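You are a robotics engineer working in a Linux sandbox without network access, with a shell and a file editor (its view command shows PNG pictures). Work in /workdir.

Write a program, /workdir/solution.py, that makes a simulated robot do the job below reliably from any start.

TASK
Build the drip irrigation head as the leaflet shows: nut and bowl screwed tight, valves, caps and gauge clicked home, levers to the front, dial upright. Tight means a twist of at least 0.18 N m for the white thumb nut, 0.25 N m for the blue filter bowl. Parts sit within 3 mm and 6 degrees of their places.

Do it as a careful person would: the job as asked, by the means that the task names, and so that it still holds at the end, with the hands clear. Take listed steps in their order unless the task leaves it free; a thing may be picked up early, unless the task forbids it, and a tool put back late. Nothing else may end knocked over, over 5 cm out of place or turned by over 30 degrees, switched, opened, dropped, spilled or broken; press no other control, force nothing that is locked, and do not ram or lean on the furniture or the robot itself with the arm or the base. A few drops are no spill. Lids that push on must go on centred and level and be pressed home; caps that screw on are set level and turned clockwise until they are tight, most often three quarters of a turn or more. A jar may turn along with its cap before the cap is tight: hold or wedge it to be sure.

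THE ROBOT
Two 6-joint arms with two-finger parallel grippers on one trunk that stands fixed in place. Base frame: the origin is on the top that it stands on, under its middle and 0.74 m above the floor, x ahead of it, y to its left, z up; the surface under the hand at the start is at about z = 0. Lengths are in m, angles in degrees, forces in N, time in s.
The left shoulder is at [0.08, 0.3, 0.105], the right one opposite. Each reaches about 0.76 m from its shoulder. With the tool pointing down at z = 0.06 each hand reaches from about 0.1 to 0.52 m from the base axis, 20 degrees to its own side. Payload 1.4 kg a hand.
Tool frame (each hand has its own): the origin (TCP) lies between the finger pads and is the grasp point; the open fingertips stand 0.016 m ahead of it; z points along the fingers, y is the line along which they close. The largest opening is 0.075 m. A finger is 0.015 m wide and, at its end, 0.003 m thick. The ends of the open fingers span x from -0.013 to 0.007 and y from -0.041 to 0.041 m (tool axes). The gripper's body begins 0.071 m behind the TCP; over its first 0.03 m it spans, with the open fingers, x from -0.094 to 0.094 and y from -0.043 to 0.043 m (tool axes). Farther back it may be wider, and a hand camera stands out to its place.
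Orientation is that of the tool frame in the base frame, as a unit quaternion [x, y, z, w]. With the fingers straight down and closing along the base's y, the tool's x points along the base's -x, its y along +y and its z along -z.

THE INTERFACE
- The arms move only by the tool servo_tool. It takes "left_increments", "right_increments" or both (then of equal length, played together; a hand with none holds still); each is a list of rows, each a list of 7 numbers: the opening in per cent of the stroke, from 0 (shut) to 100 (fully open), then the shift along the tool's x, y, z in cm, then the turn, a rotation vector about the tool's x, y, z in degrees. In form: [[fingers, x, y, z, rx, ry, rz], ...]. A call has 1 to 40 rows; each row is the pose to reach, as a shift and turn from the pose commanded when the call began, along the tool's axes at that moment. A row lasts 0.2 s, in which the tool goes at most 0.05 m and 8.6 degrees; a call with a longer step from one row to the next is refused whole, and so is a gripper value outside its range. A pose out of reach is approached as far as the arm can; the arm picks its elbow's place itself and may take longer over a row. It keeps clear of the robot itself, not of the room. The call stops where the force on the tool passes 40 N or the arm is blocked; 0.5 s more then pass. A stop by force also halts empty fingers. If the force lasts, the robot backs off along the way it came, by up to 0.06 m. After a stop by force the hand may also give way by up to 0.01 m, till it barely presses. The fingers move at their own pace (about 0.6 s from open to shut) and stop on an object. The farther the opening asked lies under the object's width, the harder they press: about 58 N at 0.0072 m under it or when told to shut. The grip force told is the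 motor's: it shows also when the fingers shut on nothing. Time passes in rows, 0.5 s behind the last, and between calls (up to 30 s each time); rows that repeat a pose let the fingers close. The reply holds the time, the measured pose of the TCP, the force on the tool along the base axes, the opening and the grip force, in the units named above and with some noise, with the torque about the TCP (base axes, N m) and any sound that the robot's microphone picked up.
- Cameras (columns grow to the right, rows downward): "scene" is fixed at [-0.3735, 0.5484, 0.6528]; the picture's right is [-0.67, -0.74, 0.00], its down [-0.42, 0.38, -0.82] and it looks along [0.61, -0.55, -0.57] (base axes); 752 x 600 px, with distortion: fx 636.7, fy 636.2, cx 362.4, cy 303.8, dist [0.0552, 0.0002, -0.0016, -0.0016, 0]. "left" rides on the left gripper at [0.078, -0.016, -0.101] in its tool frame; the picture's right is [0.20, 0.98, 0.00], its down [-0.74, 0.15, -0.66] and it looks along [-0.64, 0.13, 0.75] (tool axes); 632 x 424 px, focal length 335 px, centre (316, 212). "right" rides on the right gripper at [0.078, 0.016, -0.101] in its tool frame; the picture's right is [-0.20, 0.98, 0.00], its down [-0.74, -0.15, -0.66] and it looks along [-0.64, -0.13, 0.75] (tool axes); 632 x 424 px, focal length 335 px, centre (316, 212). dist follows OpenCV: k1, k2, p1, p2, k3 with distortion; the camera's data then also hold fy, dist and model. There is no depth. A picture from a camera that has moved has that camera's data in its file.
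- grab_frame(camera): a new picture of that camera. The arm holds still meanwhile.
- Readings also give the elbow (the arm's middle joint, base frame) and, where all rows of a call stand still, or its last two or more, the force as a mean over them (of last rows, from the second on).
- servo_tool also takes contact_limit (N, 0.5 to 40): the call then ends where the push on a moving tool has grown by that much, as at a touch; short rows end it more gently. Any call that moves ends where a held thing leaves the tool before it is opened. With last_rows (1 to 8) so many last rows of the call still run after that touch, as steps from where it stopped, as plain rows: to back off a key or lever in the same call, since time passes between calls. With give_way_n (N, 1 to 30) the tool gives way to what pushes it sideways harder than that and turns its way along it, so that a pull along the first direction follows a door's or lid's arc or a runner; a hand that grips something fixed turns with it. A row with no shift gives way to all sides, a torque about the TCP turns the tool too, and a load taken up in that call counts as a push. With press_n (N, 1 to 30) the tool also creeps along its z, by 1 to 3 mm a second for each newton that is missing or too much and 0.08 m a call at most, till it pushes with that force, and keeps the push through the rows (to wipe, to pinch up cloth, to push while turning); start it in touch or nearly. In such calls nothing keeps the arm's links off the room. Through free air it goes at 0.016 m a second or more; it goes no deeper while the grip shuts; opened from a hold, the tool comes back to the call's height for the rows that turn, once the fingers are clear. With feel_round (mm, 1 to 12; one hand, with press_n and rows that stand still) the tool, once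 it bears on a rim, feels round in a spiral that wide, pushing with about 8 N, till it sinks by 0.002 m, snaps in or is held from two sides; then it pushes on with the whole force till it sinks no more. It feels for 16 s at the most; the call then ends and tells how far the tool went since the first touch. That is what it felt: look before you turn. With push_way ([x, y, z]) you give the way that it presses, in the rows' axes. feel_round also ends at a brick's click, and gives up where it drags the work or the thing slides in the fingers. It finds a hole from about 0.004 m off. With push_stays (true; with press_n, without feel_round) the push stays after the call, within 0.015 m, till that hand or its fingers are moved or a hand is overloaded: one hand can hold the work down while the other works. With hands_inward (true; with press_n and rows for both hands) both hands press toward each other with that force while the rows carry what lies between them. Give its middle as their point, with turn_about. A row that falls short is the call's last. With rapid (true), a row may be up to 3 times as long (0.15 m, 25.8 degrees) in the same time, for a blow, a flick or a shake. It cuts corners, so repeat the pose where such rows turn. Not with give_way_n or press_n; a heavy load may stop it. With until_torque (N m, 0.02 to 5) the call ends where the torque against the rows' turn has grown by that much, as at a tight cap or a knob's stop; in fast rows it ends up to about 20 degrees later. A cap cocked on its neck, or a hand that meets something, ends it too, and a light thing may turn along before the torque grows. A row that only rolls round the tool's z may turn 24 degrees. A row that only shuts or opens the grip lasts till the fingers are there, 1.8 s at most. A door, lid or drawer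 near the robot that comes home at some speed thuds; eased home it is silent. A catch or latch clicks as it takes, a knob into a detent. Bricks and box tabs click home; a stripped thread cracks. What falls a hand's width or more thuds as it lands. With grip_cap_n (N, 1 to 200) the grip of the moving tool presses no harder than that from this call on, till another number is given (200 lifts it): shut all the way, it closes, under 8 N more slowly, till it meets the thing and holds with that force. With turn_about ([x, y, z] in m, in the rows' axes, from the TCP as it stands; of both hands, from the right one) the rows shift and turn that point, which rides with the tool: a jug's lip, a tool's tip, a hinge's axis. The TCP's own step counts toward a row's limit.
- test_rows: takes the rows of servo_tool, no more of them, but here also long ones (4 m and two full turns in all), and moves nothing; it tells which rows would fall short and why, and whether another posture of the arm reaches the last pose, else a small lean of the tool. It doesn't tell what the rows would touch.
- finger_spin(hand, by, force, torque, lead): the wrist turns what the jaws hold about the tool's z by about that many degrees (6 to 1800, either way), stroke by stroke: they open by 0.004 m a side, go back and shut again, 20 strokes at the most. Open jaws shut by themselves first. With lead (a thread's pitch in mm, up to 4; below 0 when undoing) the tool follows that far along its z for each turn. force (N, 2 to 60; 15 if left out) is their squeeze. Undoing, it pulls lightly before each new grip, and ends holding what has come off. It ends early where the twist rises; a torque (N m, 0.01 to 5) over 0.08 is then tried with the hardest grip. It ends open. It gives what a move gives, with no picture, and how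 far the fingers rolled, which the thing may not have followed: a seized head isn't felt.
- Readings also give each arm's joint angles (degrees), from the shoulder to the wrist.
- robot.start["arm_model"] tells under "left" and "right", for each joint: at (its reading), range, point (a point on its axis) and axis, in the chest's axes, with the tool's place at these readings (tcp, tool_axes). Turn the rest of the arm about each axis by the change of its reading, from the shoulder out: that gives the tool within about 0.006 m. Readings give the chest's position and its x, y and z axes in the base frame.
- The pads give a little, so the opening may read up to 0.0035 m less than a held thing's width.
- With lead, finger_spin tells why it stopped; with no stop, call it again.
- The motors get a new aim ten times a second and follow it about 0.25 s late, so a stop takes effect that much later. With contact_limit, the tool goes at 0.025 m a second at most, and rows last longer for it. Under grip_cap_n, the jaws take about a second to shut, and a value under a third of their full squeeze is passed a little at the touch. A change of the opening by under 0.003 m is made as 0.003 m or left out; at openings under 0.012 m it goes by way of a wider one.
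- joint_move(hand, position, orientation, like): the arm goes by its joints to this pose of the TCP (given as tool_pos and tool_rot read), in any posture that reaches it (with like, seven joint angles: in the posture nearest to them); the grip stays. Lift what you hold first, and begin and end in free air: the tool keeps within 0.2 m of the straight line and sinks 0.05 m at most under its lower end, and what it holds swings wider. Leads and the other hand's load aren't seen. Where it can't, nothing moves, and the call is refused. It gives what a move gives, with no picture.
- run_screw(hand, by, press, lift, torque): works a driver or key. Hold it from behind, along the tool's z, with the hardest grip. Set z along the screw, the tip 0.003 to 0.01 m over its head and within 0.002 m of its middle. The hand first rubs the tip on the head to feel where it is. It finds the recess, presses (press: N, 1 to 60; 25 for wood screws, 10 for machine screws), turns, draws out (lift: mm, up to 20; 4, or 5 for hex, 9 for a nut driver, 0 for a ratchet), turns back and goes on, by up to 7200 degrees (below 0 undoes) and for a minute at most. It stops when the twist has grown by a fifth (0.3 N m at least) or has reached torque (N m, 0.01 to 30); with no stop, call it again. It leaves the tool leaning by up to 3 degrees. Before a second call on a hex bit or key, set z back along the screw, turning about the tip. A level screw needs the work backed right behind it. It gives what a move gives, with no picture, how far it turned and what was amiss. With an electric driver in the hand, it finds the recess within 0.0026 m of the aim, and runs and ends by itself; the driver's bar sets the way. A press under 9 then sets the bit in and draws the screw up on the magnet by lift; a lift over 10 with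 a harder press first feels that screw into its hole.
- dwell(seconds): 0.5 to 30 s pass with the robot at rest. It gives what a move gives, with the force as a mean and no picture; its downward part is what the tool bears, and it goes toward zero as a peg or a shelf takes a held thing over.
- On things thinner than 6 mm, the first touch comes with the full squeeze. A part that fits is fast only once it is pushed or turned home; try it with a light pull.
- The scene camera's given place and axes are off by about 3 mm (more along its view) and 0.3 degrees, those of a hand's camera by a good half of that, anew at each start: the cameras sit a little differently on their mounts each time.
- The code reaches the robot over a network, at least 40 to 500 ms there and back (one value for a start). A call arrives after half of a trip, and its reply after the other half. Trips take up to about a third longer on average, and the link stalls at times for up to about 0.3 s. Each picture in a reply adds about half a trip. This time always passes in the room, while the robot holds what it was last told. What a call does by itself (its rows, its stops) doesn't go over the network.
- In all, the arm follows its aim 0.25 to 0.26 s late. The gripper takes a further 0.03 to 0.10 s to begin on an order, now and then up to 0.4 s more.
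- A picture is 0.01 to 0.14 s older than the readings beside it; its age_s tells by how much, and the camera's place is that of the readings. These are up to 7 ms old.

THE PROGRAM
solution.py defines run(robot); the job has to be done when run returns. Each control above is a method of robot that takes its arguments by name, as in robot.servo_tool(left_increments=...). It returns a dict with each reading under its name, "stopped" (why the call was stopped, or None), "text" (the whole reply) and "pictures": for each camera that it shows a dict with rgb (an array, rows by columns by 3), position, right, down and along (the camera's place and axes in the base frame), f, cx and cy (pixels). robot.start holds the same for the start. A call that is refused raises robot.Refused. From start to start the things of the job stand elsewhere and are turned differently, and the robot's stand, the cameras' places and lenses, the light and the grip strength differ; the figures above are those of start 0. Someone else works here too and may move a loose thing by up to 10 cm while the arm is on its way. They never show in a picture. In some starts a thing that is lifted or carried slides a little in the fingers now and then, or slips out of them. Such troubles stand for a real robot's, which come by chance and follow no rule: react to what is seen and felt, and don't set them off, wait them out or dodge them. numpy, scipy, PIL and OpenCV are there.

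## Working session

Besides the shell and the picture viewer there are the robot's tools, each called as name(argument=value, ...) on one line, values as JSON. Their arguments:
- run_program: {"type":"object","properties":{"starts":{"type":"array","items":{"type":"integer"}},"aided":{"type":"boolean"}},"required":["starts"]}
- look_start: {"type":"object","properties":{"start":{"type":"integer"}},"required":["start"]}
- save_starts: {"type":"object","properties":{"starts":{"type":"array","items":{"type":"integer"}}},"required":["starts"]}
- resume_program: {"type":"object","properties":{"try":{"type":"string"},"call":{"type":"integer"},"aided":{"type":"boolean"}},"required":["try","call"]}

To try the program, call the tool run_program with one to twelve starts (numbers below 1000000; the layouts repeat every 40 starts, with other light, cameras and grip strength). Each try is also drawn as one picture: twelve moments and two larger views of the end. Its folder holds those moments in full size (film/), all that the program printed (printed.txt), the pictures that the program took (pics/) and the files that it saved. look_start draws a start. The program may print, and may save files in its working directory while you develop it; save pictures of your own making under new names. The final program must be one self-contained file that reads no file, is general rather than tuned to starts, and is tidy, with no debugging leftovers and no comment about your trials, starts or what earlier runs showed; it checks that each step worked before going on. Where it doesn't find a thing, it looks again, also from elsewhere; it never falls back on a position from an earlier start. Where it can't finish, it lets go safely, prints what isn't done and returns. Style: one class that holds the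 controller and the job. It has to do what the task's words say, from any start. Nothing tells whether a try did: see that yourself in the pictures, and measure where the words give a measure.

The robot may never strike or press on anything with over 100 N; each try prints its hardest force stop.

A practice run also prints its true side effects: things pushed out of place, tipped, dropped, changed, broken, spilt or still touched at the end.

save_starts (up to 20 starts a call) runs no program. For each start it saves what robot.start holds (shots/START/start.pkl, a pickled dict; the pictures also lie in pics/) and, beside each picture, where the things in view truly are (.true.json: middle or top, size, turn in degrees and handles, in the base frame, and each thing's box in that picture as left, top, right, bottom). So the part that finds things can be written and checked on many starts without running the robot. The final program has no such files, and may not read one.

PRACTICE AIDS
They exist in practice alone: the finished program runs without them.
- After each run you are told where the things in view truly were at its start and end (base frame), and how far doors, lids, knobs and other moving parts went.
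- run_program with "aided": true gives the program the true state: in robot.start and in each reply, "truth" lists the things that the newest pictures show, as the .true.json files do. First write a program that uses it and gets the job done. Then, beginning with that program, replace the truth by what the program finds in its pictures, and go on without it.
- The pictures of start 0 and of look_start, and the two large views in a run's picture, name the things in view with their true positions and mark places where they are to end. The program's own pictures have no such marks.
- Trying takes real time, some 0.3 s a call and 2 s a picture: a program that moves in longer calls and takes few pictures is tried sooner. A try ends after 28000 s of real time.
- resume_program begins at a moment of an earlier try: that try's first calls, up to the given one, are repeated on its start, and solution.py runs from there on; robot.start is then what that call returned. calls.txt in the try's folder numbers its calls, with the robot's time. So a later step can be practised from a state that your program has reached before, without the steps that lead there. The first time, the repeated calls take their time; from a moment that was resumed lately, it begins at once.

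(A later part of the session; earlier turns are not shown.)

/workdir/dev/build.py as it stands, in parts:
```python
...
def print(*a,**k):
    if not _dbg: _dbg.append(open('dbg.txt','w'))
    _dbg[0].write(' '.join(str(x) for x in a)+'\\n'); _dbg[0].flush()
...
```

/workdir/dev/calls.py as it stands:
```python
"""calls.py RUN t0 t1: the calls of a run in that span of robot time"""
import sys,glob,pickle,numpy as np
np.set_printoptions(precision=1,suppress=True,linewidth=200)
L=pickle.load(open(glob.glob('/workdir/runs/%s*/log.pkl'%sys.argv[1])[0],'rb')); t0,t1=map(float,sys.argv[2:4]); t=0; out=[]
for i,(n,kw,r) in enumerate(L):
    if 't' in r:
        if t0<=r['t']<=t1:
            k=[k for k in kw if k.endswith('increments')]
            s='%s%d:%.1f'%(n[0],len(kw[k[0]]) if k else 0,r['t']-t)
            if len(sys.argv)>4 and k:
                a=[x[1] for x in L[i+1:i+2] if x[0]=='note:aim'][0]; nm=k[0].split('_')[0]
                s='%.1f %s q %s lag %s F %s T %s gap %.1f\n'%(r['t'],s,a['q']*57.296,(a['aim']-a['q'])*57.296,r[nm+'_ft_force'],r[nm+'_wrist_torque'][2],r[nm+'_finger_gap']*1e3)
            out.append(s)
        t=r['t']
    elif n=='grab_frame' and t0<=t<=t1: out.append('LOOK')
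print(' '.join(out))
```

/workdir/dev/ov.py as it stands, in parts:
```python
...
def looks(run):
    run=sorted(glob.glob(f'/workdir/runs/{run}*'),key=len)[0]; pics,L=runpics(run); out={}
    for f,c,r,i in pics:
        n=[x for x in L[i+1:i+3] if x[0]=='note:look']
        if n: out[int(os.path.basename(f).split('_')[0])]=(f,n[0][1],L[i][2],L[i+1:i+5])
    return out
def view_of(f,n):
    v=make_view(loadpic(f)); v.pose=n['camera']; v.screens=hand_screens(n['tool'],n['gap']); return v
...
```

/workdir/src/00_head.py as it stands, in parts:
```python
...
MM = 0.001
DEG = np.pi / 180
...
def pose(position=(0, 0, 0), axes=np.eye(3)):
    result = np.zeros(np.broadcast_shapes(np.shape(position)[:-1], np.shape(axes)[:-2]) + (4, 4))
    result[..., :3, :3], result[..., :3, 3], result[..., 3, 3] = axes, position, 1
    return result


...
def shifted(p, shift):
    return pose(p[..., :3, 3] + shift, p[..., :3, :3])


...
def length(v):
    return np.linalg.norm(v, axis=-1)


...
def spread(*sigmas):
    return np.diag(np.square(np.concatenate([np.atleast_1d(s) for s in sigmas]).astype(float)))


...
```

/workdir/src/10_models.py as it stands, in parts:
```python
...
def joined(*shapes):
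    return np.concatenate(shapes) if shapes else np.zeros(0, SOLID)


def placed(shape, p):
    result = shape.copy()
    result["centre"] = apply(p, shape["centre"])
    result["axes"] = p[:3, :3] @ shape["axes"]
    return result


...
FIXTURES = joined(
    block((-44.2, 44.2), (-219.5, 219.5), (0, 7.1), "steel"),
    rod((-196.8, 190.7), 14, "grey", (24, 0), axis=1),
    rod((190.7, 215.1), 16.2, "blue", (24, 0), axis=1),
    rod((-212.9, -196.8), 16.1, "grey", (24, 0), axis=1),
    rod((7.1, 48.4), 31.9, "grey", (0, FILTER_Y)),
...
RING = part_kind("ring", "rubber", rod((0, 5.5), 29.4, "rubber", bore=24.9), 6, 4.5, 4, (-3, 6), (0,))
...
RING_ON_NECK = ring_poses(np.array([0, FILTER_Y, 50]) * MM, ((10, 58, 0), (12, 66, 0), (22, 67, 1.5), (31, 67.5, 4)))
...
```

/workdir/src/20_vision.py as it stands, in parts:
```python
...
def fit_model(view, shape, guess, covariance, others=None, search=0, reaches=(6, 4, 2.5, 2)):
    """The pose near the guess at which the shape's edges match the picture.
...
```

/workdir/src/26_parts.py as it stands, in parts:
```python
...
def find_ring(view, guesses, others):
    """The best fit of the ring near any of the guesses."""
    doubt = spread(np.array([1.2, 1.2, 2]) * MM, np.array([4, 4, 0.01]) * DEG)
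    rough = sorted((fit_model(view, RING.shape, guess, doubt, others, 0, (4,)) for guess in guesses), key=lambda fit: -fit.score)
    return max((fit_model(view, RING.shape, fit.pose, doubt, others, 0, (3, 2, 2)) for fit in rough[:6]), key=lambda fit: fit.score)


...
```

run_program(starts=[2,4,5,7,10,11,13,14,15,16,17,18], aided=true)

```text
start 2: the program ran to its end; ended at 157 s after 87 calls; force stops 0; side effects: none; picture: runs/028_start2/film.png
truly, at the start (base frame, m): red sealing ring middle [0.25, 0.22, 0.015], turned -90.0 degrees; orange filter pack middle [0.574, 0.279, 0.007], turned 112.0 degrees; orange filter pack middle [0.371, 0.162, 0.007], turned 107.0 degrees; orange filter pack middle [0.409, 0.278, 0.007], turned 165.0 degrees; orange filter pack middle [0.045, 0.158, 0.007], turned 131.0 degrees; white thumb nut middle [0.33, 0.261, 0.008], turned -165.0 degrees; blue filter bowl middle [0.48, 0.16, 0.029], turned 74.0 degrees; pressure gauge middle [0.368, -0.078, 0.017], turned 46.0 degrees; red valve middle [0.392, -0.325, 0.042], turned -90.0 degrees; black outlet head middle [0.193, -0.357, 0.016], turned -97.0 degrees; blue valve middle [0.392, -0.195, 0.042], turned -90.0 degrees; black outlet head middle [0.15, -0.436, 0.013], turned 52.0 degrees; yellow valve middle [0.392, -0.39, 0.042], turned -90.0 degrees; black outlet head middle [0.163, -0.239, 0.013], turned 25.0 degrees; green valve middle [0.392, -0.26, 0.042], turned -90.0 degrees; black outlet head middle [0.329, -0.452, 0.016], turned -82.0 degrees
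truly, at the end (base frame, m): red sealing ring middle [0.27, 0.065, 0.053], turned -115.0 degrees; orange filter pack middle [0.574, 0.279, 0.007], turned 112.0 degrees; orange filter pack middle [0.371, 0.162, 0.007], turned 107.0 degrees; orange filter pack middle [0.409, 0.278, 0.007], turned 165.0 degrees; orange filter pack middle [0.045, 0.158, 0.007], turned 131.0 degrees; white thumb nut middle [0.33, 0.261, 0.008], turned -165.0 degrees; blue filter bowl middle [0.48, 0.16, 0.029], turned 74.0 degrees; small white cap middle [0.4, 0.023, 0.009], turned -98.0 degrees; pressure gauge middle [0.368, -0.078, 0.017], turned 46.0 degrees; red valve middle [0.392, -0.325, 0.042], turned -90.0 degrees; black outlet head middle [0.193, -0.357, 0.016], turned -97.0 degrees; blue valve middle [0.392, -0.195, 0.042], turned -90.0 degrees; black outlet head middle [0.15, -0.436, 0.013], turned 52.0 degrees; yellow valve middle [0.392, -0.39, 0.042], turned -90.0 degrees; black outlet head middle [0.163, -0.239, 0.013], turned 25.0 degrees; green valve middle [0.392, -0.26, 0.042], turned -90.0 degrees

start 4: the program ran to its end; ended at 151 s after 85 calls; force stops 1, the hardest at 40 N; side effects: none; picture: runs/028_start4/film.png
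truly, at the start (base frame, m): red sealing ring middle [0.25, 0.22, 0.015], turned -90.0 degrees; orange filter pack middle [0.127, 0.158, 0.007], turned -79.0 degrees; orange filter pack middle [0.165, 0.0, 0.007], turned 5.0 degrees; orange filter pack middle [0.48, -0.088, 0.007], turned 102.0 degrees; orange filter pack middle [0.081, 0.006, 0.007], turned 175.0 degrees; white thumb nut middle [0.329, 0.253, 0.008], turned -165.0 degrees; blue filter bowl middle [0.51, 0.308, 0.029], turned 145.0 degrees; pressure gauge middle [0.398, -0.037, 0.024], turned -1.0 degrees; red valve middle [0.392, -0.325, 0.042], turned -90.0 degrees; black outlet head middle [0.154, -0.358, 0.016], turned -115.0 degrees; blue valve middle [0.392, -0.195, 0.042], turned -90.0 degrees; black outlet head middle [0.253, -0.457, 0.016], turned -69.0 degrees; yellow valve middle [0.392, -0.39, 0.042], turned -90.0 degrees; black outlet head middle [0.301, -0.335, 0.016], turned -72.0 degrees; green valve middle [0.392, -0.26, 0.042], turned -90.0 degrees; black outlet head middle [0.331, -0.393, 0.016], turned -61.0 degrees
truly, at the end (base frame, m): red sealing ring middle [0.27, 0.065, 0.053], turned -60.0 degrees; orange filter pack middle [0.127, 0.158, 0.007], turned -79.0 degrees; orange filter pack middle [0.165, 0.0, 0.007], turned 5.0 degrees; orange filter pack middle [0.48, -0.088, 0.007], turned 102.0 degrees; white thumb nut middle [0.329, 0.253, 0.008], turned -165.0 degrees; blue filter bowl middle [0.51, 0.308, 0.029], turned 145.0 degrees; small white cap middle [0.373, 0.052, 0.009], turned -96.0 degrees; pressure gauge middle [0.398, -0.037, 0.024], turned -1.0 degrees; red valve middle [0.392, -0.325, 0.042], turned -90.0 degrees; black outlet head middle [0.154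, -0.358, 0.016], turned -115.0 degrees; blue valve middle [0.392, -0.195, 0.042], turned -90.0 degrees; black outlet head middle [0.253, -0.457, 0.016], turned -69.0 degrees; yellow valve middle [0.392, -0.39, 0.042], turned -90.0 degrees; black outlet head middle [0.301, -0.335, 0.016], turned -72.0 degrees; green valve middle [0.392, -0.26, 0.042], turned -90.0 degrees; black outlet head middle [0.331, -0.393, 0.016], turned -61.0 degrees

start 5: the program ran to its end; ended at 145 s after 80 calls; force stops 0; side effects: none; picture: runs/028_start5/film.png
truly, at the start (base frame, m): red sealing ring middle [0.25, 0.27, 0.015], turned -90.0 degrees; orange filter pack middle [0.611, 0.083, 0.007], turned -34.0 degrees; orange filter pack middle [0.117, 0.055, 0.007], turned 167.0 degrees; orange filter pack middle [0.392, 0.099, 0.007], turned 151.0 degrees; orange filter pack middle [0.472, 0.388, 0.007], turned 21.0 degrees; white thumb nut middle [0.248, 0.448, 0.008], turned 145.0 degrees; blue filter bowl middle [0.407, 0.269, 0.029], turned 95.0 degrees; small white cap middle [0.357, 0.03, 0.009], turned -64.0 degrees; pressure gauge middle [0.4, -0.065, 0.03], turned -90.0 degrees; red valve middle [0.392, -0.275, 0.042], turned -90.0 degrees; blue valve middle [0.392, -0.145, 0.042], turned -90.0 degrees; black outlet head middle [0.245, -0.288, 0.013], turned -23.0 degrees; yellow valve middle [0.392, -0.34, 0.042], turned -90.0 degrees; black outlet head middle [0.299, -0.306, 0.016], turned -90.0 degrees; green valve middle [0.392, -0.21, 0.042], turned -90.0 degrees; black outlet head middle [0.342, -0.399, 0.013], turned -107.0 degrees
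truly, at the end (base frame, m): red sealing ring middle [0.27, 0.114, 0.053], turned -76.0 degrees; orange filter pack middle [0.611, 0.083, 0.007], turned -34.0 degrees; orange filter pack middle [0.117, 0.055, 0.007], turned 167.0 degrees; orange filter pack middle [0.392, 0.099, 0.007], turned 151.0 degrees; orange filter pack middle [0.472, 0.388, 0.007], turned 21.0 degrees; white thumb nut middle [0.248, 0.448, 0.008], turned 145.0 degrees; blue filter bowl middle [0.407, 0.269, 0.029], turned 95.0 degrees; small white cap middle [0.357, 0.03, 0.009], turned -64.0 degrees; pressure gauge middle [0.4, -0.065, 0.03], turned -90.0 degrees; red valve middle [0.392, -0.275, 0.042], turned -90.0 degrees; blue valve middle [0.392, -0.145, 0.042], turned -90.0 degrees; black outlet head middle [0.245, -0.288, 0.013], turned -23.0 degrees; yellow valve middle [0.392, -0.34, 0.042], turned -90.0 degrees; black outlet head middle [0.299, -0.306, 0.016], turned -90.0 degrees; green valve middle [0.392, -0.21, 0.042], turned -90.0 degrees; black outlet head middle [0.342, -0.399, 0.013], turned -107.0 degrees

start 7: the program ran to its end; ended at 150 s after 88 calls; force stops 0; side effects: none; picture: runs/028_start7/film.png
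truly, at the start (base frame, m): red sealing ring middle [0.25, 0.02, 0.015], turned -90.0 degrees; orange filter pack middle [0.509, -0.421, 0.007], turned -135.0 degrees; orange filter pack middle [0.486, -0.221, 0.007], turned 19.0 degrees; orange filter pack middle [0.141, -0.195, 0.007], turned -84.0 degrees; orange filter pack middle [0.138, -0.024, 0.007], turned -3.0 degrees; white thumb nut middle [0.338, 0.046, 0.008], turned 38.0 degrees; blue filter bowl middle [0.416, -0.053, 0.056], turned -95.0 degrees; small white cap middle [0.392, -0.216, 0.009], turned 19.0 degrees; pressure gauge middle [0.4, -0.315, 0.03], turned -90.0 degrees; red valve middle [0.392, -0.525, 0.042], turned -90.0 degrees; black outlet head middle [0.113, -0.552, 0.013], turned -70.0 degrees; blue valve middle [0.392, -0.395, 0.042], turned -90.0 degrees; black outlet head middle [0.177, -0.597, 0.013], turned -8.0 degrees; yellow valve middle [0.392, -0.59, 0.042], turned -90.0 degrees; black outlet head middle [0.178, -0.455, 0.016], turned -63.0 degrees; green valve middle [0.392, -0.46, 0.042], turned -90.0 degrees
truly, at the end (base frame, m): red sealing ring middle [0.271, -0.135, 0.053], turned -120.0 degrees; orange filter pack middle [0.509, -0.421, 0.007], turned -135.0 degrees; orange filter pack middle [0.486, -0.221, 0.007], turned 19.0 degrees; orange filter pack middle [0.141, -0.195, 0.007], turned -84.0 degrees; orange filter pack middle [0.138, -0.024, 0.007], turned -3.0 degrees; white thumb nut middle [0.338, 0.046, 0.008], turned 38.0 degrees; blue filter bowl middle [0.416, -0.053, 0.056], turned -95.0 degrees; small white cap middle [0.392, -0.216, 0.009], turned 19.0 degrees; pressure gauge middle [0.4, -0.315, 0.03], turned -90.0 degrees; red valve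 middle [0.392, -0.525, 0.042], turned -90.0 degrees; black outlet head middle [0.113, -0.552, 0.013], turned -70.0 degrees; blue valve middle [0.392, -0.395, 0.042], turned -90.0 degrees; black outlet head middle [0.177, -0.597, 0.013], turned -8.0 degrees; yellow valve middle [0.392, -0.59, 0.042], turned -90.0 degrees; black outlet head middle [0.178, -0.455, 0.016], turned -63.0 degrees; green valve middle [0.392, -0.46, 0.042], turned -90.0 degrees

start 10: the program ran to its end; ended at 246 s after 113 calls; force stops 0; side effects: none; picture: runs/028_start10/film.png
truly, at the start (base frame, m): red sealing ring middle [0.25, 0.12, 0.015], turned -90.0 degrees; orange filter pack middle [0.434, -0.035, 0.007], turned 10.0 degrees; orange filter pack middle [0.124, 0.1, 0.007], turned 125.0 degrees; orange filter pack middle [0.502, -0.005, 0.007], turned -30.0 degrees; orange filter pack middle [0.241, 0.3, 0.007], turned 175.0 degrees; white thumb nut middle [0.242, 0.223, 0.008], turned -20.0 degrees; blue filter bowl middle [0.476, 0.143, 0.029], turned 149.0 degrees; small white cap middle [0.356, -0.068, 0.009], turned -15.0 degrees; pressure gauge middle [0.385, -0.1, 0.022], turned -140.0 degrees; red valve middle [0.392, -0.425, 0.042], turned -90.0 degrees; black outlet head middle [0.24, -0.43, 0.016], turned -108.0 degrees; blue valve middle [0.392, -0.295, 0.042], turned -90.0 degrees; black outlet head middle [0.154, -0.422, 0.013], turned 37.0 degrees; yellow valve middle [0.392, -0.49, 0.042], turned -90.0 degrees; black outlet head middle [0.187, -0.337, 0.016], turned -106.0 degrees; green valve middle [0.392, -0.36, 0.042], turned -90.0 degrees
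truly, at the end (base frame, m): red sealing ring middle [0.271, -0.035, 0.053], turned -157.0 degrees; orange filter pack middle [0.434, -0.035, 0.007], turned 10.0 degrees; orange filter pack middle [0.502, -0.005, 0.007], turned -30.0 degrees; white thumb nut middle [0.242, 0.223, 0.008], turned -20.0 degrees; blue filter bowl middle [0.476, 0.143, 0.029], turned 149.0 degrees; small white cap middle [0.356, -0.068, 0.009], turned -15.0 degrees; pressure gauge middle [0.385, -0.1, 0.022], turned -140.0 degrees; red valve middle [0.392, -0.425, 0.042], turned -90.0 degrees; black outlet head middle [0.24, -0.43, 0.016], turned -108.0 degrees; blue valve middle [0.392, -0.295, 0.042], turned -90.0 degrees; black outlet head middle [0.154, -0.422, 0.013], turned 37.0 degrees; yellow valve middle [0.392, -0.49, 0.042], turned -90.0 degrees; black outlet head middle [0.187, -0.337, 0.016], turned -106.0 degrees; green valve middle [0.392, -0.36, 0.042], turned -90.0 degrees; black outlet head middle [0.245, -0.508, 0.013], turned -76.0 degrees; drip manifold middle [0.27, -0.17, 0.07], turned -90.0 degrees

start 11: the program ran to its end; ended at 112 s after 59 calls; force stops 0; side effects: none; picture: runs/028_start11/film.png
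truly, at the start (base frame, m): red sealing ring middle [0.25, 0.27, 0.015], turned -90.0 degrees; orange filter pack middle [0.479, 0.066, 0.007], turned -84.0 degrees; orange filter pack middle [0.388, 0.281, 0.007], turned -166.0 degrees; orange filter pack middle [0.433, 0.399, 0.007], turned 167.0 degrees; white thumb nut middle [0.397, 0.198, 0.008], turned 161.0 degrees; blue filter bowl middle [0.47, 0.23, 0.056], turned -102.0 degrees; pressure gauge middle [0.4, -0.065, 0.03], turned -90.0 degrees; red valve middle [0.392, -0.275, 0.042], turned -90.0 degrees; black outlet head middle [0.162, -0.234, 0.016], turned -75.0 degrees; blue valve middle [0.392, -0.145, 0.042], turned -90.0 degrees; black outlet head middle [0.176, -0.385, 0.013], turned 115.0 degrees; yellow valve middle [0.392, -0.34, 0.042], turned -90.0 degrees; black outlet head middle [0.186, -0.286, 0.016], turned -75.0 degrees; green valve middle [0.392, -0.21, 0.042], turned -90.0 degrees; black outlet head middle [0.304, -0.288, 0.013], turned -170.0 degrees; leaflet middle [0.656, -0.12, 0.133], turned -96.0 degrees
truly, at the end (base frame, m): red sealing ring middle [0.269, 0.114, 0.053], turned -90.0 degrees; orange filter pack middle [0.479, 0.066, 0.007], turned -84.0 degrees; orange filter pack middle [0.581, 0.201, 0.007], turned -155.0 degrees; orange filter pack middle [0.388, 0.281, 0.007], turned -166.0 degrees; orange filter pack middle [0.433, 0.399, 0.007], turned 167.0 degrees; white thumb nut middle [0.397, 0.198, 0.008], turned 161.0 degrees; blue filter bowl middle [0.47, 0.23, 0.056], turned -102.0 degrees; small white cap middle [0.361, 0.023, 0.009], turned 79.0 degrees; pressure gauge middle [0.4, -0.065, 0.03], turned -90.0 degrees; black outlet head middle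 [0.162, -0.234, 0.016], turned -75.0 degrees; blue valve middle [0.392, -0.145, 0.042], turned -90.0 degrees; black outlet head middle [0.176, -0.385, 0.013], turned 115.0 degrees; yellow valve middle [0.392, -0.34, 0.042], turned -90.0 degrees; black outlet head middle [0.186, -0.286, 0.016], turned -75.0 degrees; green valve middle [0.392, -0.21, 0.042], turned -90.0 degrees; drip manifold middle [0.27, -0.021, 0.07], turned -90.0 degrees

start 13: the program ran to its end; ended at 156 s after 83 calls; force stops 0; side effects: none; picture: runs/028_start13/film.png
truly, at the start (base frame, m): red sealing ring middle [0.2, 0.47, 0.015], turned -90.0 degrees; orange filter pack middle [0.435, 0.453, 0.007], turned 19.0 degrees; orange filter pack middle [0.055, 0.438, 0.007], turned 135.0 degrees; orange filter pack middle [0.493, 0.305, 0.007], turned -81.0 degrees; orange filter pack middle [0.344, 0.599, 0.007], turned 124.0 degrees; white thumb nut middle [0.282, 0.474, 0.008], turned -85.0 degrees; blue filter bowl middle [0.347, 0.366, 0.056], turned -105.0 degrees; small white cap middle [0.323, 0.218, 0.009], turned 136.0 degrees; red valve middle [0.342, -0.075, 0.042], turned -90.0 degrees; black outlet head middle [0.142, -0.082, 0.016], turned -82.0 degrees; blue valve middle [0.342, 0.055, 0.042], turned -90.0 degrees; black outlet head middle [0.064, -0.063, 0.016], turned -126.0 degrees; yellow valve middle [0.342, -0.14, 0.042], turned -90.0 degrees; black outlet head middle [0.128, 0.008, 0.016], turned -80.0 degrees; green valve middle [0.342, -0.01, 0.042], turned -90.0 degrees; black outlet head middle [0.168, -0.16, 0.016], turned -55.0 degrees
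truly, at the end (base frame, m): red sealing ring middle [0.219, 0.315, 0.053], turned -72.0 degrees; orange filter pack middle [0.435, 0.453, 0.007], turned 19.0 degrees; orange filter pack middle [0.055, 0.438, 0.007], turned 135.0 degrees; orange filter pack middle [0.493, 0.305, 0.007], turned -81.0 degrees; orange filter pack middle [0.344, 0.599, 0.007], turned 124.0 degrees; white thumb nut middle [0.282, 0.474, 0.008], turned -85.0 degrees; blue filter bowl middle [0.347, 0.366, 0.056], turned -105.0 degrees; small white cap middle [0.323, 0.218, 0.009], turned 136.0 degrees; pressure gauge middle [0.35, 0.135, 0.03], turned -90.0 degrees; red valve middle [0.342, -0.075, 0.042], turned -90.0 degrees; black outlet head middle [0.142, -0.082, 0.016], turned -82.0 degrees; blue valve middle [0.342, 0.055, 0.042], turned -90.0 degrees; black outlet head middle [0.064, -0.063, 0.016], turned -126.0 degrees; yellow valve middle [0.342, -0.14, 0.042], turned -90.0 degrees; green valve middle [0.342, -0.01, 0.042], turned -90.0 degrees; black outlet head middle [0.168, -0.16, 0.016], turned -55.0 degrees

start 14: the program ran to its end; ended at 209 s after 120 calls; force stops 0; side effects: none; picture: runs/028_start14/film.png
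truly, at the start (base frame, m): red sealing ring middle [0.25, 0.02, 0.015], turned -90.0 degrees; orange filter pack middle [0.548, 0.045, 0.007], turned -171.0 degrees; orange filter pack middle [0.518, 0.121, 0.007], turned -38.0 degrees; orange filter pack middle [0.412, -0.12, 0.007], turned 8.0 degrees; orange filter pack middle [0.47, -0.307, 0.007], turned -108.0 degrees; white thumb nut middle [0.402, 0.099, 0.008], turned 59.0 degrees; blue filter bowl middle [0.41, 0.003, 0.056], turned -106.0 degrees; pressure gauge middle [0.4, -0.315, 0.03], turned -90.0 degrees; red valve middle [0.392, -0.525, 0.042], turned -90.0 degrees; black outlet head middle [0.134, -0.509, 0.016], turned -70.0 degrees; blue valve middle [0.392, -0.395, 0.042], turned -90.0 degrees; black outlet head middle [0.14, -0.592, 0.013], turned -132.0 degrees; yellow valve middle [0.392, -0.59, 0.042], turned -90.0 degrees; black outlet head middle [0.342, -0.553, 0.016], turned -95.0 degrees; green valve middle [0.392, -0.46, 0.042], turned -90.0 degrees; black outlet head middle [0.331, -0.642, 0.016], turned -56.0 degrees
truly, at the end (base frame, m): red sealing ring middle [0.271, -0.135, 0.053], turned -118.0 degrees; orange filter pack middle [0.548, 0.045, 0.007], turned -171.0 degrees; orange filter pack middle [0.518, 0.121, 0.007], turned -38.0 degrees; orange filter pack middle [0.412, -0.12, 0.007], turned 8.0 degrees; orange filter pack middle [0.47, -0.307, 0.007], turned -108.0 degrees; white thumb nut middle [0.402, 0.099, 0.008], turned 59.0 degrees; blue filter bowl middle [0.41, 0.003, 0.056], turned -106.0 degrees; small white cap middle [0.356, -0.177, 0.009], turned -90.0 degrees; pressure gauge middle [0.4, -0.315, 0.03], turned -90.0 degrees; red valve middle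 [0.392, -0.525, 0.042], turned -90.0 degrees; black outlet head middle [0.134, -0.509, 0.016], turned -70.0 degrees; blue valve middle [0.392, -0.395, 0.042], turned -90.0 degrees; black outlet head middle [0.14, -0.592, 0.013], turned -132.0 degrees; yellow valve middle [0.392, -0.59, 0.042], turned -90.0 degrees; black outlet head middle [0.342, -0.553, 0.016], turned -95.0 degrees; green valve middle [0.392, -0.46, 0.042], turned -90.0 degrees

start 15: the program ran to its end; ended at 214 s after 100 calls; force stops 0; side effects: none; picture: runs/028_start15/film.png
truly, at the start (base frame, m): red sealing ring middle [0.25, 0.52, 0.015], turned -90.0 degrees; orange filter pack middle [0.489, 0.688, 0.007], turned -79.0 degrees; orange filter pack middle [0.162, 0.281, 0.007], turned 175.0 degrees; orange filter pack middle [0.388, 0.349, 0.007], turned -31.0 degrees; orange filter pack middle [0.128, 0.423, 0.007], turned -158.0 degrees; white thumb nut middle [0.31, 0.64, 0.008], turned 107.0 degrees; blue filter bowl middle [0.416, 0.541, 0.029], turned -175.0 degrees; small white cap middle [0.345, 0.284, 0.009], turned -96.0 degrees; pressure gauge middle [0.441, 0.216, 0.017], turned 113.0 degrees; red valve middle [0.392, -0.025, 0.042], turned -90.0 degrees; black outlet head middle [0.134, -0.017, 0.013], turned 25.0 degrees; blue valve middle [0.392, 0.105, 0.042], turned -90.0 degrees; black outlet head middle [0.179, -0.108, 0.016], turned -83.0 degrees; yellow valve middle [0.392, -0.09, 0.042], turned -90.0 degrees; black outlet head middle [0.198, -0.028, 0.016], turned -95.0 degrees; green valve middle [0.392, 0.04, 0.042], turned -90.0 degrees
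truly, at the end (base frame, m): red sealing ring middle [0.27, 0.366, 0.053], turned -168.0 degrees; orange filter pack middle [0.489, 0.688, 0.007], turned -79.0 degrees; orange filter pack middle [0.162, 0.281, 0.007], turned 175.0 degrees; orange filter pack middle [0.388, 0.349, 0.007], turned -31.0 degrees; orange filter pack middle [0.128, 0.423, 0.007], turned -158.0 degrees; white thumb nut middle [0.31, 0.64, 0.008], turned 107.0 degrees; blue filter bowl middle [0.416, 0.541, 0.029], turned -175.0 degrees; small white cap middle [0.345, 0.284, 0.009], turned -96.0 degrees; pressure gauge middle [0.441, 0.216, 0.017], turned 113.0 degrees; black outlet head middle [0.134, -0.017, 0.013], turned 25.0 degrees; blue valve middle [0.392, 0.105, 0.042], turned -90.0 degrees; black outlet head middle [0.179, -0.108, 0.016], turned -83.0 degrees; yellow valve middle [0.392, -0.09, 0.042], turned -90.0 degrees; green valve middle [0.392, 0.04, 0.042], turned -90.0 degrees; black outlet head middle [0.289, -0.13, 0.013], turned -123.0 degrees; drip manifold middle [0.27, 0.23, 0.07], turned -90.0 degrees

start 16: the program ran to its end; ended at 129 s after 70 calls; force stops 0; side effects: none; picture: runs/028_start16/film.png
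truly, at the start (base frame, m): red sealing ring middle [0.25, 0.52, 0.015], turned -90.0 degrees; orange filter pack middle [0.126, 0.142, 0.007], turned -65.0 degrees; orange filter pack middle [0.222, 0.7, 0.007], turned 64.0 degrees; orange filter pack middle [0.432, 0.501, 0.007], turned 30.0 degrees; orange filter pack middle [0.399, 0.672, 0.007], turned -116.0 degrees; white thumb nut middle [0.309, 0.607, 0.008], turned -58.0 degrees; blue filter bowl middle [0.346, 0.511, 0.056], turned -113.0 degrees; small white cap middle [0.387, 0.295, 0.009], turned 62.0 degrees; pressure gauge middle [0.4, 0.185, 0.03], turned -90.0 degrees; red valve middle [0.392, -0.025, 0.042], turned -90.0 degrees; black outlet head middle [0.119, -0.053, 0.013], turned 159.0 degrees; blue valve middle [0.392, 0.105, 0.042], turned -90.0 degrees; black outlet head middle [0.238, -0.097, 0.013], turned 173.0 degrees; yellow valve middle [0.392, -0.09, 0.042], turned -90.0 degrees; black outlet head middle [0.296, -0.042, 0.013], turned 40.0 degrees; green valve middle [0.392, 0.04, 0.042], turned -90.0 degrees
truly, at the end (base frame, m): red sealing ring middle [0.271, 0.365, 0.053], turned -80.0 degrees; orange filter pack middle [0.126, 0.142, 0.007], turned -65.0 degrees; orange filter pack middle [0.222, 0.7, 0.007], turned 64.0 degrees; orange filter pack middle [0.432, 0.501, 0.007], turned 30.0 degrees; orange filter pack middle [0.399, 0.672, 0.007], turned -116.0 degrees; white thumb nut middle [0.309, 0.607, 0.008], turned -58.0 degrees; blue filter bowl middle [0.346, 0.511, 0.056], turned -113.0 degrees; small white cap middle [0.387, 0.295, 0.009], turned 62.0 degrees; pressure gauge middle [0.4, 0.185, 0.03], turned -90.0 degrees; red valve middle [0.392, -0.025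, 0.042], turned -90.0 degrees; black outlet head middle [0.119, -0.053, 0.013], turned 159.0 degrees; blue valve middle [0.392, 0.105, 0.042], turned -90.0 degrees; black outlet head middle [0.238, -0.097, 0.013], turned 173.0 degrees; yellow valve middle [0.392, -0.09, 0.042], turned -90.0 degrees; black outlet head middle [0.296, -0.042, 0.013], turned 40.0 degrees; green valve middle [0.392, 0.04, 0.042], turned -90.0 degrees

start 17: the program ran to its end; ended at 166 s after 91 calls; force stops 0; side effects: none; picture: runs/028_start17/film.png
truly, at the start (base frame, m): red sealing ring middle [0.25, 0.32, 0.015], turned -90.0 degrees; orange filter pack middle [0.121, 0.212, 0.007], turned 105.0 degrees; orange filter pack middle [0.337, 0.469, 0.007], turned 73.0 degrees; orange filter pack middle [0.177, 0.032, 0.007], turned 71.0 degrees; orange filter pack middle [0.226, 0.461, 0.007], turned 119.0 degrees; white thumb nut middle [0.382, 0.353, 0.008], turned 56.0 degrees; blue filter bowl middle [0.465, 0.207, 0.029], turned -60.0 degrees; small white cap middle [0.428, 0.099, 0.009], turned -115.0 degrees; pressure gauge middle [0.454, 0.037, 0.022], turned 158.0 degrees; red valve middle [0.392, -0.225, 0.042], turned -90.0 degrees; black outlet head middle [0.252, -0.22, 0.016], turned -90.0 degrees; blue valve middle [0.392, -0.095, 0.042], turned -90.0 degrees; black outlet head middle [0.295, -0.369, 0.013], turned -117.0 degrees; yellow valve middle [0.392, -0.29, 0.042], turned -90.0 degrees; black outlet head middle [0.229, -0.281, 0.016], turned -111.0 degrees; green valve middle [0.392, -0.16, 0.042], turned -90.0 degrees
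truly, at the end (base frame, m): red sealing ring middle [0.27, 0.164, 0.053], turned -136.0 degrees; orange filter pack middle [0.121, 0.212, 0.007], turned 105.0 degrees; orange filter pack middle [0.337, 0.469, 0.007], turned 73.0 degrees; orange filter pack middle [0.177, 0.032, 0.007], turned 71.0 degrees; orange filter pack middle [0.226, 0.461, 0.007], turned 119.0 degrees; white thumb nut middle [0.382, 0.353, 0.008], turned 56.0 degrees; blue filter bowl middle [0.465, 0.207, 0.029], turned -60.0 degrees; small white cap middle [0.428, 0.099, 0.009], turned -115.0 degrees; pressure gauge middle [0.454, 0.037, 0.022], turned 158.0 degrees; red valve middle [0.392, -0.225, 0.042], turned -90.0 degrees; black outlet head middle [0.252, -0.22, 0.016], turned -90.0 degrees; blue valve middle [0.392, -0.095, 0.042], turned -90.0 degrees; black outlet head middle [0.295, -0.369, 0.013], turned -117.0 degrees; yellow valve middle [0.392, -0.29, 0.042], turned -90.0 degrees; black outlet head middle [0.229, -0.281, 0.016], turned -111.0 degrees; green valve middle [0.392, -0.16, 0.042], turned -90.0 degrees

start 18: the program ran to its end; ended at 105 s after 48 calls; force stops 0; side effects: none; picture: runs/028_start18/film.png
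truly, at the start (base frame, m): red sealing ring middle [0.25, 0.52, 0.015], turned -90.0 degrees; orange filter pack middle [0.458, 0.072, 0.007], turned 174.0 degrees; orange filter pack middle [0.652, 0.432, 0.007], turned -41.0 degrees; orange filter pack middle [0.061, 0.466, 0.007], turned -57.0 degrees; orange filter pack middle [0.525, 0.431, 0.007], turned -109.0 degrees; white thumb nut middle [0.355, 0.51, 0.008], turned 61.0 degrees; blue filter bowl middle [0.443, 0.415, 0.029], turned -99.0 degrees; small white cap middle [0.357, 0.292, 0.009], turned 178.0 degrees; pressure gauge middle [0.425, 0.244, 0.017], turned 153.0 degrees; red valve middle [0.392, -0.025, 0.042], turned -90.0 degrees; black outlet head middle [0.126, -0.06, 0.016], turned -61.0 degrees; blue valve middle [0.392, 0.105, 0.042], turned -90.0 degrees; black outlet head middle [0.237, -0.072, 0.013], turned -71.0 degrees; yellow valve middle [0.392, -0.09, 0.042], turned -90.0 degrees; black outlet head middle [0.325, -0.027, 0.013], turned -176.0 degrees; green valve middle [0.392, 0.04, 0.042], turned -90.0 degrees
truly, at the end (base frame, m): red sealing ring middle [0.27, 0.365, 0.053], turned -61.0 degrees; orange filter pack middle [0.458, 0.072, 0.007], turned 174.0 degrees; orange filter pack middle [0.652, 0.432, 0.007], turned -41.0 degrees; orange filter pack middle [0.061, 0.466, 0.007], turned -57.0 degrees; orange filter pack middle [0.525, 0.431, 0.007], turned -109.0 degrees; white thumb nut middle [0.355, 0.51, 0.008], turned 61.0 degrees; blue filter bowl middle [0.443, 0.415, 0.029], turned -99.0 degrees; small white cap middle [0.357, 0.292, 0.009], turned 178.0 degrees; pressure gauge middle [0.425, 0.244, 0.017], turned 153.0 degrees; red valve middle [0.392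, -0.025, 0.042], turned -90.0 degrees; black outlet head middle [0.126, -0.06, 0.016], turned -61.0 degrees; blue valve middle [0.392, 0.105, 0.042], turned -90.0 degrees; yellow valve middle [0.392, -0.09, 0.042], turned -90.0 degrees; green valve middle [0.392, 0.04, 0.042], turned -90.0 degrees; black outlet head middle [0.239, -0.15, 0.016], turned -64.0 degrees; drip manifold middle [0.27, 0.23, 0.07], turned -90.0 degrees
```

```bash
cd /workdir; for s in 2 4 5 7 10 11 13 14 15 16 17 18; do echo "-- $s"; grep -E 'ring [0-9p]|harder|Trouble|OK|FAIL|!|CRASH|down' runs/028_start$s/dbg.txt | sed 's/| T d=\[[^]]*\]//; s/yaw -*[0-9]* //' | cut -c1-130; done
```

```text
-- 2
  down [-0.54  1.7   1.3   0.12 -0.14  0.08] 4.5  tilt 2 z 70
  ring 0.84 n 154 tilt 17 high -70 z 63.5  tilt 15 z 53
  ring pressed left True [-1.86 -0.27  3.98 -0.76 -0.4   0.39] [-1.8  3.2  3.4]  tilt 14 z 54
  harder [-1.95 -0.37  2.95 -0.74 -0.28  0.53] [-2.   1.9  9.5]  tilt 14 z 54
  ring 0.80 n 155 tilt 15 high -76 z 64.9  tilt 13 z 54
  ring pressed left False [ 1.04 -1.52  5.51 -0.5  -0.52  0.48] [-1.9  2.3  3.2]  tilt 5 z 55
  harder [ 1.2  -0.96  2.2  -0.08 -0.16  0.54] [-2.6  1.9  6. ]  tilt 7 z 50
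  ring 0.71 n 116 tilt 1 high -165 z 50.7  tilt 0 z 50
OK 156.5
-- 4
  down [-0.57 -0.41  1.35 -0.1  -0.34 -0.26] 4.3  tilt 1 z 70
  ring 0.85 n 153 tilt 32 high -56 z 65.6  tilt 32 z 49
  ring pressed left True [ 1.77 -2.49  7.1  -1.79 -1.37 -0.22] [-1.2  3.2  5.8]  tilt 3 z 70
  harder [ 1.82 -2.57  6.58 -1.73 -1.31 -0.22] [ 0.   0.5 12.2]  tilt 2 z 70
  ring 0.84 n 174 tilt 30 high -54 z 66.6  tilt 25 z 53
  ring pressed left True [ 0.98 -1.44  6.54 -1.4  -1.09  0.1 ] [-1.6  3.5  4.9]  tilt 7 z 65
  harder [ 0.8  -1.98  5.91 -1.35 -1.03  0.01] [-1.9  2.7 12.4]  tilt 7 z 65
  ring 0.86 n 174 tilt 25 high -53 z 64.6  tilt 19 z 55
    ! 144.7 stopped in row 5 (left hand): the force on the tool passed its limit at 40 N (the readings are from after the stop); t
  ring pressed left True [ 0.66 -0.38  1.84 -0.68 -0.57  0.14] [ 0.6 -0.4  1.4]  tilt 0 z 50
  ring 0.81 n 103 tilt 4 high 133 z 52.0  tilt 0 z 50
OK 150.6
-- 5
  down [-0.24  0.12  0.95 -0.21 -0.38  0.29] 3.4  tilt 0 z 70
  ring 0.88 n 158 tilt 28 high -51 z 65.6  tilt 28 z 47
  ring pressed left True [ 1.46 -2.21  6.84 -1.21 -1.35 -0.18] [-1.5 -0.9  7.3]  tilt 5 z 67
  harder [ 1.49 -2.3   6.59 -1.18 -1.31 -0.14] [-1.5 -1.4 14. ]  tilt 6 z 65
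  ring 0.86 n 172 tilt 28 high -50 z 65.5  tilt 24 z 49
  ring pressed left True [ 1.22 -2.5   0.88 -0.93 -0.55 -0.09] [ 0.9 -1.9  6.9]  tilt 0 z 50
  ring 0.67 n 104 tilt 4 high -97 z 52.4  tilt 0 z 50
  ring pressed left False [-0.51  0.08  3.6  -0.43 -0.58 -0.08] [-2.   3.   6.2]  tilt 0 z 50
  harder [-0.51 -0.13  3.38 -0.41 -0.6  -0.16] [ 0.1  1.9 12.8]  tilt 0 z 50
  ring 0.74 n 101 tilt 2 high 158 z 51.6  tilt 0 z 50
OK 145.0
-- 7
  down [-1.06 -0.25  1.65  0.12  0.08  0.36] 5.2  tilt 1 z 70
  down [-1.17 -0.13  1.96  0.09  0.07  0.41] 6.3  tilt 1 z 70
  down [-1.17 -0.09  1.73  0.1   0.05  0.41] 9.0  tilt 1 z 70
  ring 0.82 n 153 tilt 27 high 42 z 65.4  tilt 27 z 48
  ring pressed right True [ 2.52  2.25  6.28  1.39 -1.58  0.22] [-2.4 -1.2  6.9]  tilt 6 z 65
  harder [ 2.51  2.57  5.49  1.29 -1.34  0.23] [ 0.3 -0.6 14.5]  tilt 5 z 65
  ring 0.80 n 156 tilt 18 high 40 z 64.4  tilt 15 z 55
  ring pressed right True [-1.3   0.45  4.81  1.06 -1.2   0.1 ] [-1.9 -3.   5.9]  tilt 14 z 55
  harder [-1.3   0.56  3.89  0.99 -1.05  0.07] [-1.6 -1.  11.1]  tilt 14 z 55
  ring 0.84 n 144 tilt 12 high 37 z 62.7  tilt 11 z 56
  ring pressed right False [-1.16 -0.59  3.96  0.58 -1.04  0.15] [-2.7 -3.6  7.4]  tilt 0 z 50
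  harder [-1.92 -1.31  3.24  0.09 -0.42  0.19] [-0.9 -2.8 12.2]  tilt 0 z 50
  ring 0.65 n 104 tilt 2 high -161 z 51.7  tilt 0 z 50
OK 149.5
-- 10
  down [-0.56  1.68  1.46  0.18  0.13 -0.28] 2.9  tilt 1 z 71
  ring 0.80 n 169 tilt 33 high -58 z 66.1  tilt 33 z 46
  ring pressed right True [ 1.47 -1.59  8.08  0.42 -1.27  0.05] [-3.3 -3.9  3.3]  tilt 6 z 66
  harder [ 1.8  -2.06  7.08 -0.26 -0.91  0.47] [-2.7 -3.4  9.3]  tilt 1 z 72
  ring 0.83 n 166 tilt 20 high -50 z 66.5  tilt 19 z 54
  ring pressed right True [ 0.31  0.56  7.83  0.84 -1.11  0.14] [-0.7 -3.7  7.5]  tilt 2 z 70
  harder [ 0.14  0.16  7.11  0.69 -1.06  0.14] [ 0.8 -1.6 13.8]  tilt 2 z 70
  ring 0.82 n 160 tilt 29 high -52 z 66.0  tilt 27 z 48
  ring pressed right True [ 0.87 -1.93  7.6   0.46 -1.32 -0.11] [-0.8 -4.   7.5]  tilt 6 z 66
  harder [ 1.14 -2.87  6.64  0.03 -1.28 -0.12] [-1.5 -4.7 13.6]  tilt 2 z 71
  ring 0.86 n 158 tilt 28 high -51 z 65.6  tilt 26 z 48
  ring pressed right True [ 0.88 -0.82  7.07  0.56 -1.29  0.14] [ 0.7 -2.8  6.6]  tilt 4 z 67
  harder [ 0.71 -1.38  6.24  0.37 -1.24  0.24] [ 0.8 -3.6 11.7]  tilt 5 z 67
  ring 0.85 n 153 tilt 22 high 27 z 64.6  tilt 22 z 52
  ring pressed right True [ 2.21  0.75  4.01  0.91 -1.19 -0.17] [-2.7 -4.5  0.3]  tilt 16 z 54
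  harder [ 3.13  1.07  0.98  0.46 -0.96 -0.1 ] [-2.2 -3.6  4.8]  tilt 14 z 53
  ring 0.67 n 102 tilt 3 high -170 z 51.8  tilt 0 z 50
OK 245.2
-- 11
  down [-0.74  0.58  0.51  0.04 -0.16 -0.66] 4.2  tilt 1 z 69
  ring 0.77 n 117 tilt 1 high -168 z 50.7  tilt 0 z 50
OK 111.7
-- 13
  down [-1.28 -0.54 -1.75 -0.76  0.52  0.17] 4.9  tilt 1 z 67
  ring 0.83 n 125 tilt 12 high -158 z 62.3  tilt 11 z 55
  ring pressed left False [-2.08 -0.79  2.12  0.34 -0.43  0.3 ] [-4.3  0.4  9.6]  tilt 0 z 50
  harder [-2.9  -0.12  1.5   0.45  0.03  0.35] [-4.5  0.1 15.1]  tilt 0 z 50
  ring 0.66 n 107 tilt 3 high 16 z 55.2  tilt 0 z 50
  ring pressed left False [-2.4  -1.06  2.05  0.3  -0.42  0.11] [-5.1  0.3  9.8]  tilt 0 z 50
  harder [-3.05 -0.34  1.47  0.41  0.04 -0.06] [-4.6 -1.8 14.5]  tilt 0 z 50
  ring 0.63 n 109 tilt 7 high 60 z 55.8  tilt 0 z 50
  ring pressed left False [-3.75  0.39  3.17  0.13 -0.57  0.22] [-1.8  0.6  9.9]  tilt 0 z 50
  harder [-4.22  0.13  2.98  0.05 -0.3   0.29] [-1.4  1.  15.9]  tilt 0 z 50
  ring 0.79 n 104 tilt 2 high 158 z 51.5  tilt 0 z 50
OK 155.5
-- 14
  down [-0.69  0.21  1.3  -0.08 -0.23  0.21] 6.0  tilt 1 z 69
  ring 0.79 n 151 tilt 32 high 42 z 64.7  tilt 33 z 47
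  ring pressed right True [ 3.19  2.13  8.83  1.33 -1.58 -0.3 ] [-2.7 -3.3  4.9]  tilt 1 z 71
  harder [ 3.05  2.28  8.35  1.28 -1.49 -0.27] [-1.8 -2.5 11.7]  tilt 1 z 71
  ring 0.81 n 171 tilt 29 high 42 z 65.4  tilt 26 z 49
  ring pressed right True [ 1.34  1.04  7.26  1.14 -1.47 -0.2 ] [-2.3 -1.   6.3]  tilt 6 z 65
  harder [ 1.56  1.36  6.81  1.16 -1.43 -0.2 ] [-1.6 -0.6 13.6]  tilt 5 z 65
  ring 0.81 n 142 tilt 14 high 50 z 62.5  tilt 13 z 55
  ring pressed right False [ 0.98 -0.38  5.33  0.53 -0.64  0.11] [-2.9 -4.   4.1]  tilt 0 z 50
  harder [ 0.67 -0.77  4.82  0.24 -0.32  0.12] [-2.9 -4.   8.4]  tilt 0 z 50
  ring 0.71 n 106 tilt 2 high -163 z 52.1  tilt 0 z 50
  ring pressed right False [-0.12 -0.82  5.19  0.32 -0.5   0.17] [-4.  -3.3  3.3]  tilt 0 z 50
  harder [-0.53 -0.87  4.8   0.17 -0.23  0.26] [-2.9 -2.5  9. ]  tilt 0 z 50
  ring 0.70 n 103 tilt 1 high -74 z 52.4  tilt 0 z 50
  ring pressed right False [-1.47 -1.74  5.15  0.28 -0.34 -0.01] [-3.3 -3.7  4.1]  tilt 0 z 50
  harder [-1.57 -1.67  4.69  0.23 -0.28  0.04] [-1.8 -2.8  9.2]  tilt 0 z 50
  ring 0.67 n 102 tilt 2 high -99 z 51.1  tilt 0 z 50
OK 209.1
-- 15
  down [-0.55 -0.99  1.67  0.14 -0.01 -0.26] 6.6  tilt 1 z 70
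  down [-0.56 -1.16  1.66  0.03 -0.04 -0.31] 6.3  tilt 1 z 70
  down [-0.91 -1.08  0.83  0.04 -0.19 -0.29] 10.1  tilt 1 z 69
  ring 0.83 n 175 tilt 33 high 26 z 65.3  tilt 32 z 46
  ring pressed left True [ 2.89  1.67  7.69  0.87 -1.95 -0.36] [-0.8 -1.3 11.8]  tilt 0 z 72
  harder [ 2.86  1.77  7.32  0.85 -1.89 -0.35] [-0.1 -1.2 17.6]  tilt 0 z 72
  ring 0.83 n 175 tilt 26 high 31 z 66.7  tilt 23 z 52
  ring pressed left True [ 1.46  0.01  7.5   0.61 -1.73  0.05] [-2.5 -0.9  8.9]  tilt 4 z 68
  harder [ 1.4   0.53  6.96  0.59 -1.64  0.08] [-1.5 -0.7 15.4]  tilt 4 z 68
  ring 0.83 n 171 tilt 28 high 27 z 65.6  tilt 24 z 51
  ring pressed left True [ 1.38  0.18  6.09  0.61 -1.71 -0.43] [-1.6 -0.1  7. ]  tilt 3 z 67
  harder [ 1.65  0.57  5.52  0.71 -1.44 -0.24] [-2.3  0.2 13.6]  tilt 3 z 67
  ring 0.83 n 153 tilt 14 high 9 z 64.1  tilt 12 z 57
  ring pressed left False [ 1.6  -0.48 13.1   0.02 -2.19 -0.15] [-2.9  0.7 16.8]  tilt 11 z 56
  harder [ 1.05 -0.07 11.39 -0.24 -1.86 -0.23] [-2.7  1.6 21.4]  tilt 10 z 56
  ring 0.66 n 113 tilt 1 high -133 z 51.4  tilt 0 z 50
OK 212.6
-- 16
  down [-0.33  0.19 -0.61 -0.45  0.03  0.03] 4.8  tilt 4 z 68
  ring 0.82 n 161 tilt 23 high 34 z 64.4  tilt 20 z 51
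  ring pressed left True [ 2.24  1.42  2.05  0.39 -1.28 -0.08] [-0.1 -1.8  8.7]  tilt 0 z 50
  harder [ 2.27  1.43  1.63  0.38 -1.26 -0.08] [ 1.1 -0.4 11.8]  tilt 0 z 50
  ring 0.78 n 101 tilt 2 high -152 z 51.4  tilt 0 z 50
OK 128.7
-- 17
  down [-1.3   1.15  1.96 -0.14 -0.31 -0.03] 4.3  tilt 1 z 70
  down [-1.05  1.59  1.82 -0.13 -0.3   0.08] 4.2  tilt 1 z 70
  down [-1.13  1.62  1.59 -0.13 -0.3   0.08] 8.4  tilt 1 z 70
  ring 0.86 n 170 tilt 29 high -57 z 64.8  tilt 24 z 50
  ring pressed left True [ 0.79 -2.01  2.31 -1.22 -0.94 -0.34] [-1.6 -1.3  7.7]  tilt 0 z 50
  harder [ 0.6  -2.28  1.82 -1.4  -0.71 -0.27] [-1.7  0.5  9.9]  tilt 0 z 50
  ring 0.64 n 103 tilt 11 high -68 z 52.7  tilt 0 z 50
  ring pressed left False [-2.21 -0.08  3.9  -0.53 -0.59  0.17] [-1.9  2.   7.5]  tilt 0 z 50
  harder [-2.37  0.14  3.34 -0.49 -0.22  0.26] [-2.   2.2 12.4]  tilt 0 z 50
  ring 0.76 n 104 tilt 2 high -117 z 51.5  tilt 0 z 50
OK 165.2
-- 18
  down [-0.8  -0.46 -0.06  0.3   0.34 -0.9 ] 6.6  tilt 1 z 69
  ring 0.72 n 104 tilt 1 high -78 z 51.0  tilt 0 z 50
OK 104.2
```

```bash
cd /workdir/dev && grep -hE 'ring pressed .* True|harder' ../runs/028_start{4,10,14,15}/dbg.txt | sed 's/.*| T//' | tr '\n' ';' | cut -c1-900; echo; cat > /tmp/q.py <<'E'
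import sys; sys.path.insert(0,'/workdir/dev')
from ov import *
for s in (2,4,5,7,10,11,13,14,15,16,17,18):
    Ls=looks('028_start%d'%s); out=[]
    for k in sorted(Ls):
        f,n,rep,_=Ls[k]; seat=n['bench']@pose([0,0.135,0.05])
        R=[p for p in n['parts'] if p[0]=='ring' and length((p[1]-seat)[:2,3])<0.012]
        if not R or n['gap']<0.07: continue
        v=view_of(f,n); others=joined(placed(FIXTURES,n['bench']),n['robot'])
        T=[t for t in rep['truth'] if 'ring' in t['name']][0]
        tight=fit_model(v,RING.shape,shifted(seat,0.001*Z),spread(np.array([0.7,0.7,0.7])*MM,np.array([1,1,0.01])*DEG),others,0,(3,2,2))
        free=find_ring(v,[*(n['bench']@RING_ON_NECK),shifted(seat,0.02*Z)],others)
        out.append('%d:%.2f/%.2f'%(T['tilt'],tight.score,free.score))
    print(s,' '.join(out))
E
OMP_NUM_THREADS=1 python3 /tmp/q.py; python3 calls.py 028_start4 138 146 | cut -c1-200
```

```text
 d=[-3.  4. 21.] yaw -59 tilt 3 z 70; d=[-3.  4. 21.] yaw -59 tilt 2 z 70; d=[-2.  3. 19.] yaw -57 tilt 7 z 65; d=[-2.  2. 19.] yaw -57 tilt 7 z 65; d=[ 0. -0. -0.] yaw -60 tilt 0 z 50; d=[-3.  4. 20.] yaw -166 tilt 6 z 66; d=[-3.  4. 23.] yaw -166 tilt 1 z 72; d=[-3.  3. 21.] yaw -165 tilt 2 z 70; d=[-3.  4. 21.] yaw -165 tilt 2 z 70; d=[-3.  3. 20.] yaw -165 tilt 6 z 66; d=[-3.  3. 22.] yaw -165 tilt 2 z 71; d=[-2.  2. 20.] yaw -164 tilt 4 z 67; d=[-2.  2. 20.] yaw -164 tilt 5 z 67; d=[ 0. -0. 12.] yaw -157 tilt 16 z 54; d=[ 0. -0. 11.] yaw -157 tilt 14 z 53; d=[-3. -3. 22.] yaw -123 tilt 1 z 71; d=[-3. -3. 22.] yaw -123 tilt 1 z 71; d=[-2. -2. 19.] yaw -118 tilt 6 z 65; d=[-1. -2. 19.] yaw -118 tilt 5 z 65; d=[ 1. -0. -0.] yaw -118 tilt 0 z 50; d=[ 1. -0. -0.] yaw -118 tilt 0 z 50; d=[ 1. -0. -0.] yaw -118 tilt 0 z 50; d=[-4. -3. 22.] yaw -167 tilt 0 z 72; d=[-4. -3.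 22.] yaw -167 til

2 15:0.38/0.84 13:0.30/0.80 0:0.68/0.71
4 32:0.36/0.85 25:0.45/0.84 19:0.39/0.86 0:0.70/0.81
5 28:0.32/0.88 24:0.51/0.86 0:0.64/0.67 0:0.69/0.74
7 27:0.39/0.82 15:0.39/0.80 11:0.36/0.84 0:0.65/0.65
10 33:0.35/0.80 19:0.34/0.82 27:0.34/0.79 26:0.30/0.83 22:0.30/0.83 0:0.66/0.67
11 0:0.74/0.77
13 11:0.36/0.83 0:0.59/0.66 0:0.59/0.63 0:0.74/0.79
14 33:0.35/0.79 26:0.46/0.81 13:0.38/0.81 0:0.72/0.71 0:0.67/0.70 0:0.64/0.67
15 32:0.52/0.82 23:0.46/0.83 24:0.53/0.83 12:0.30/0.83 0:0.66/0.66
16 20:0.23/0.82 0:0.73/0.78
17 24:0.46/0.86 0:0.67/0.64 0:0.76/0.76
18 0:0.66/0.72
s12:3.4 s3:1.2 s3:1.3 s3:1.2 s3:1.2 s5:1.6 s2:1.0
```

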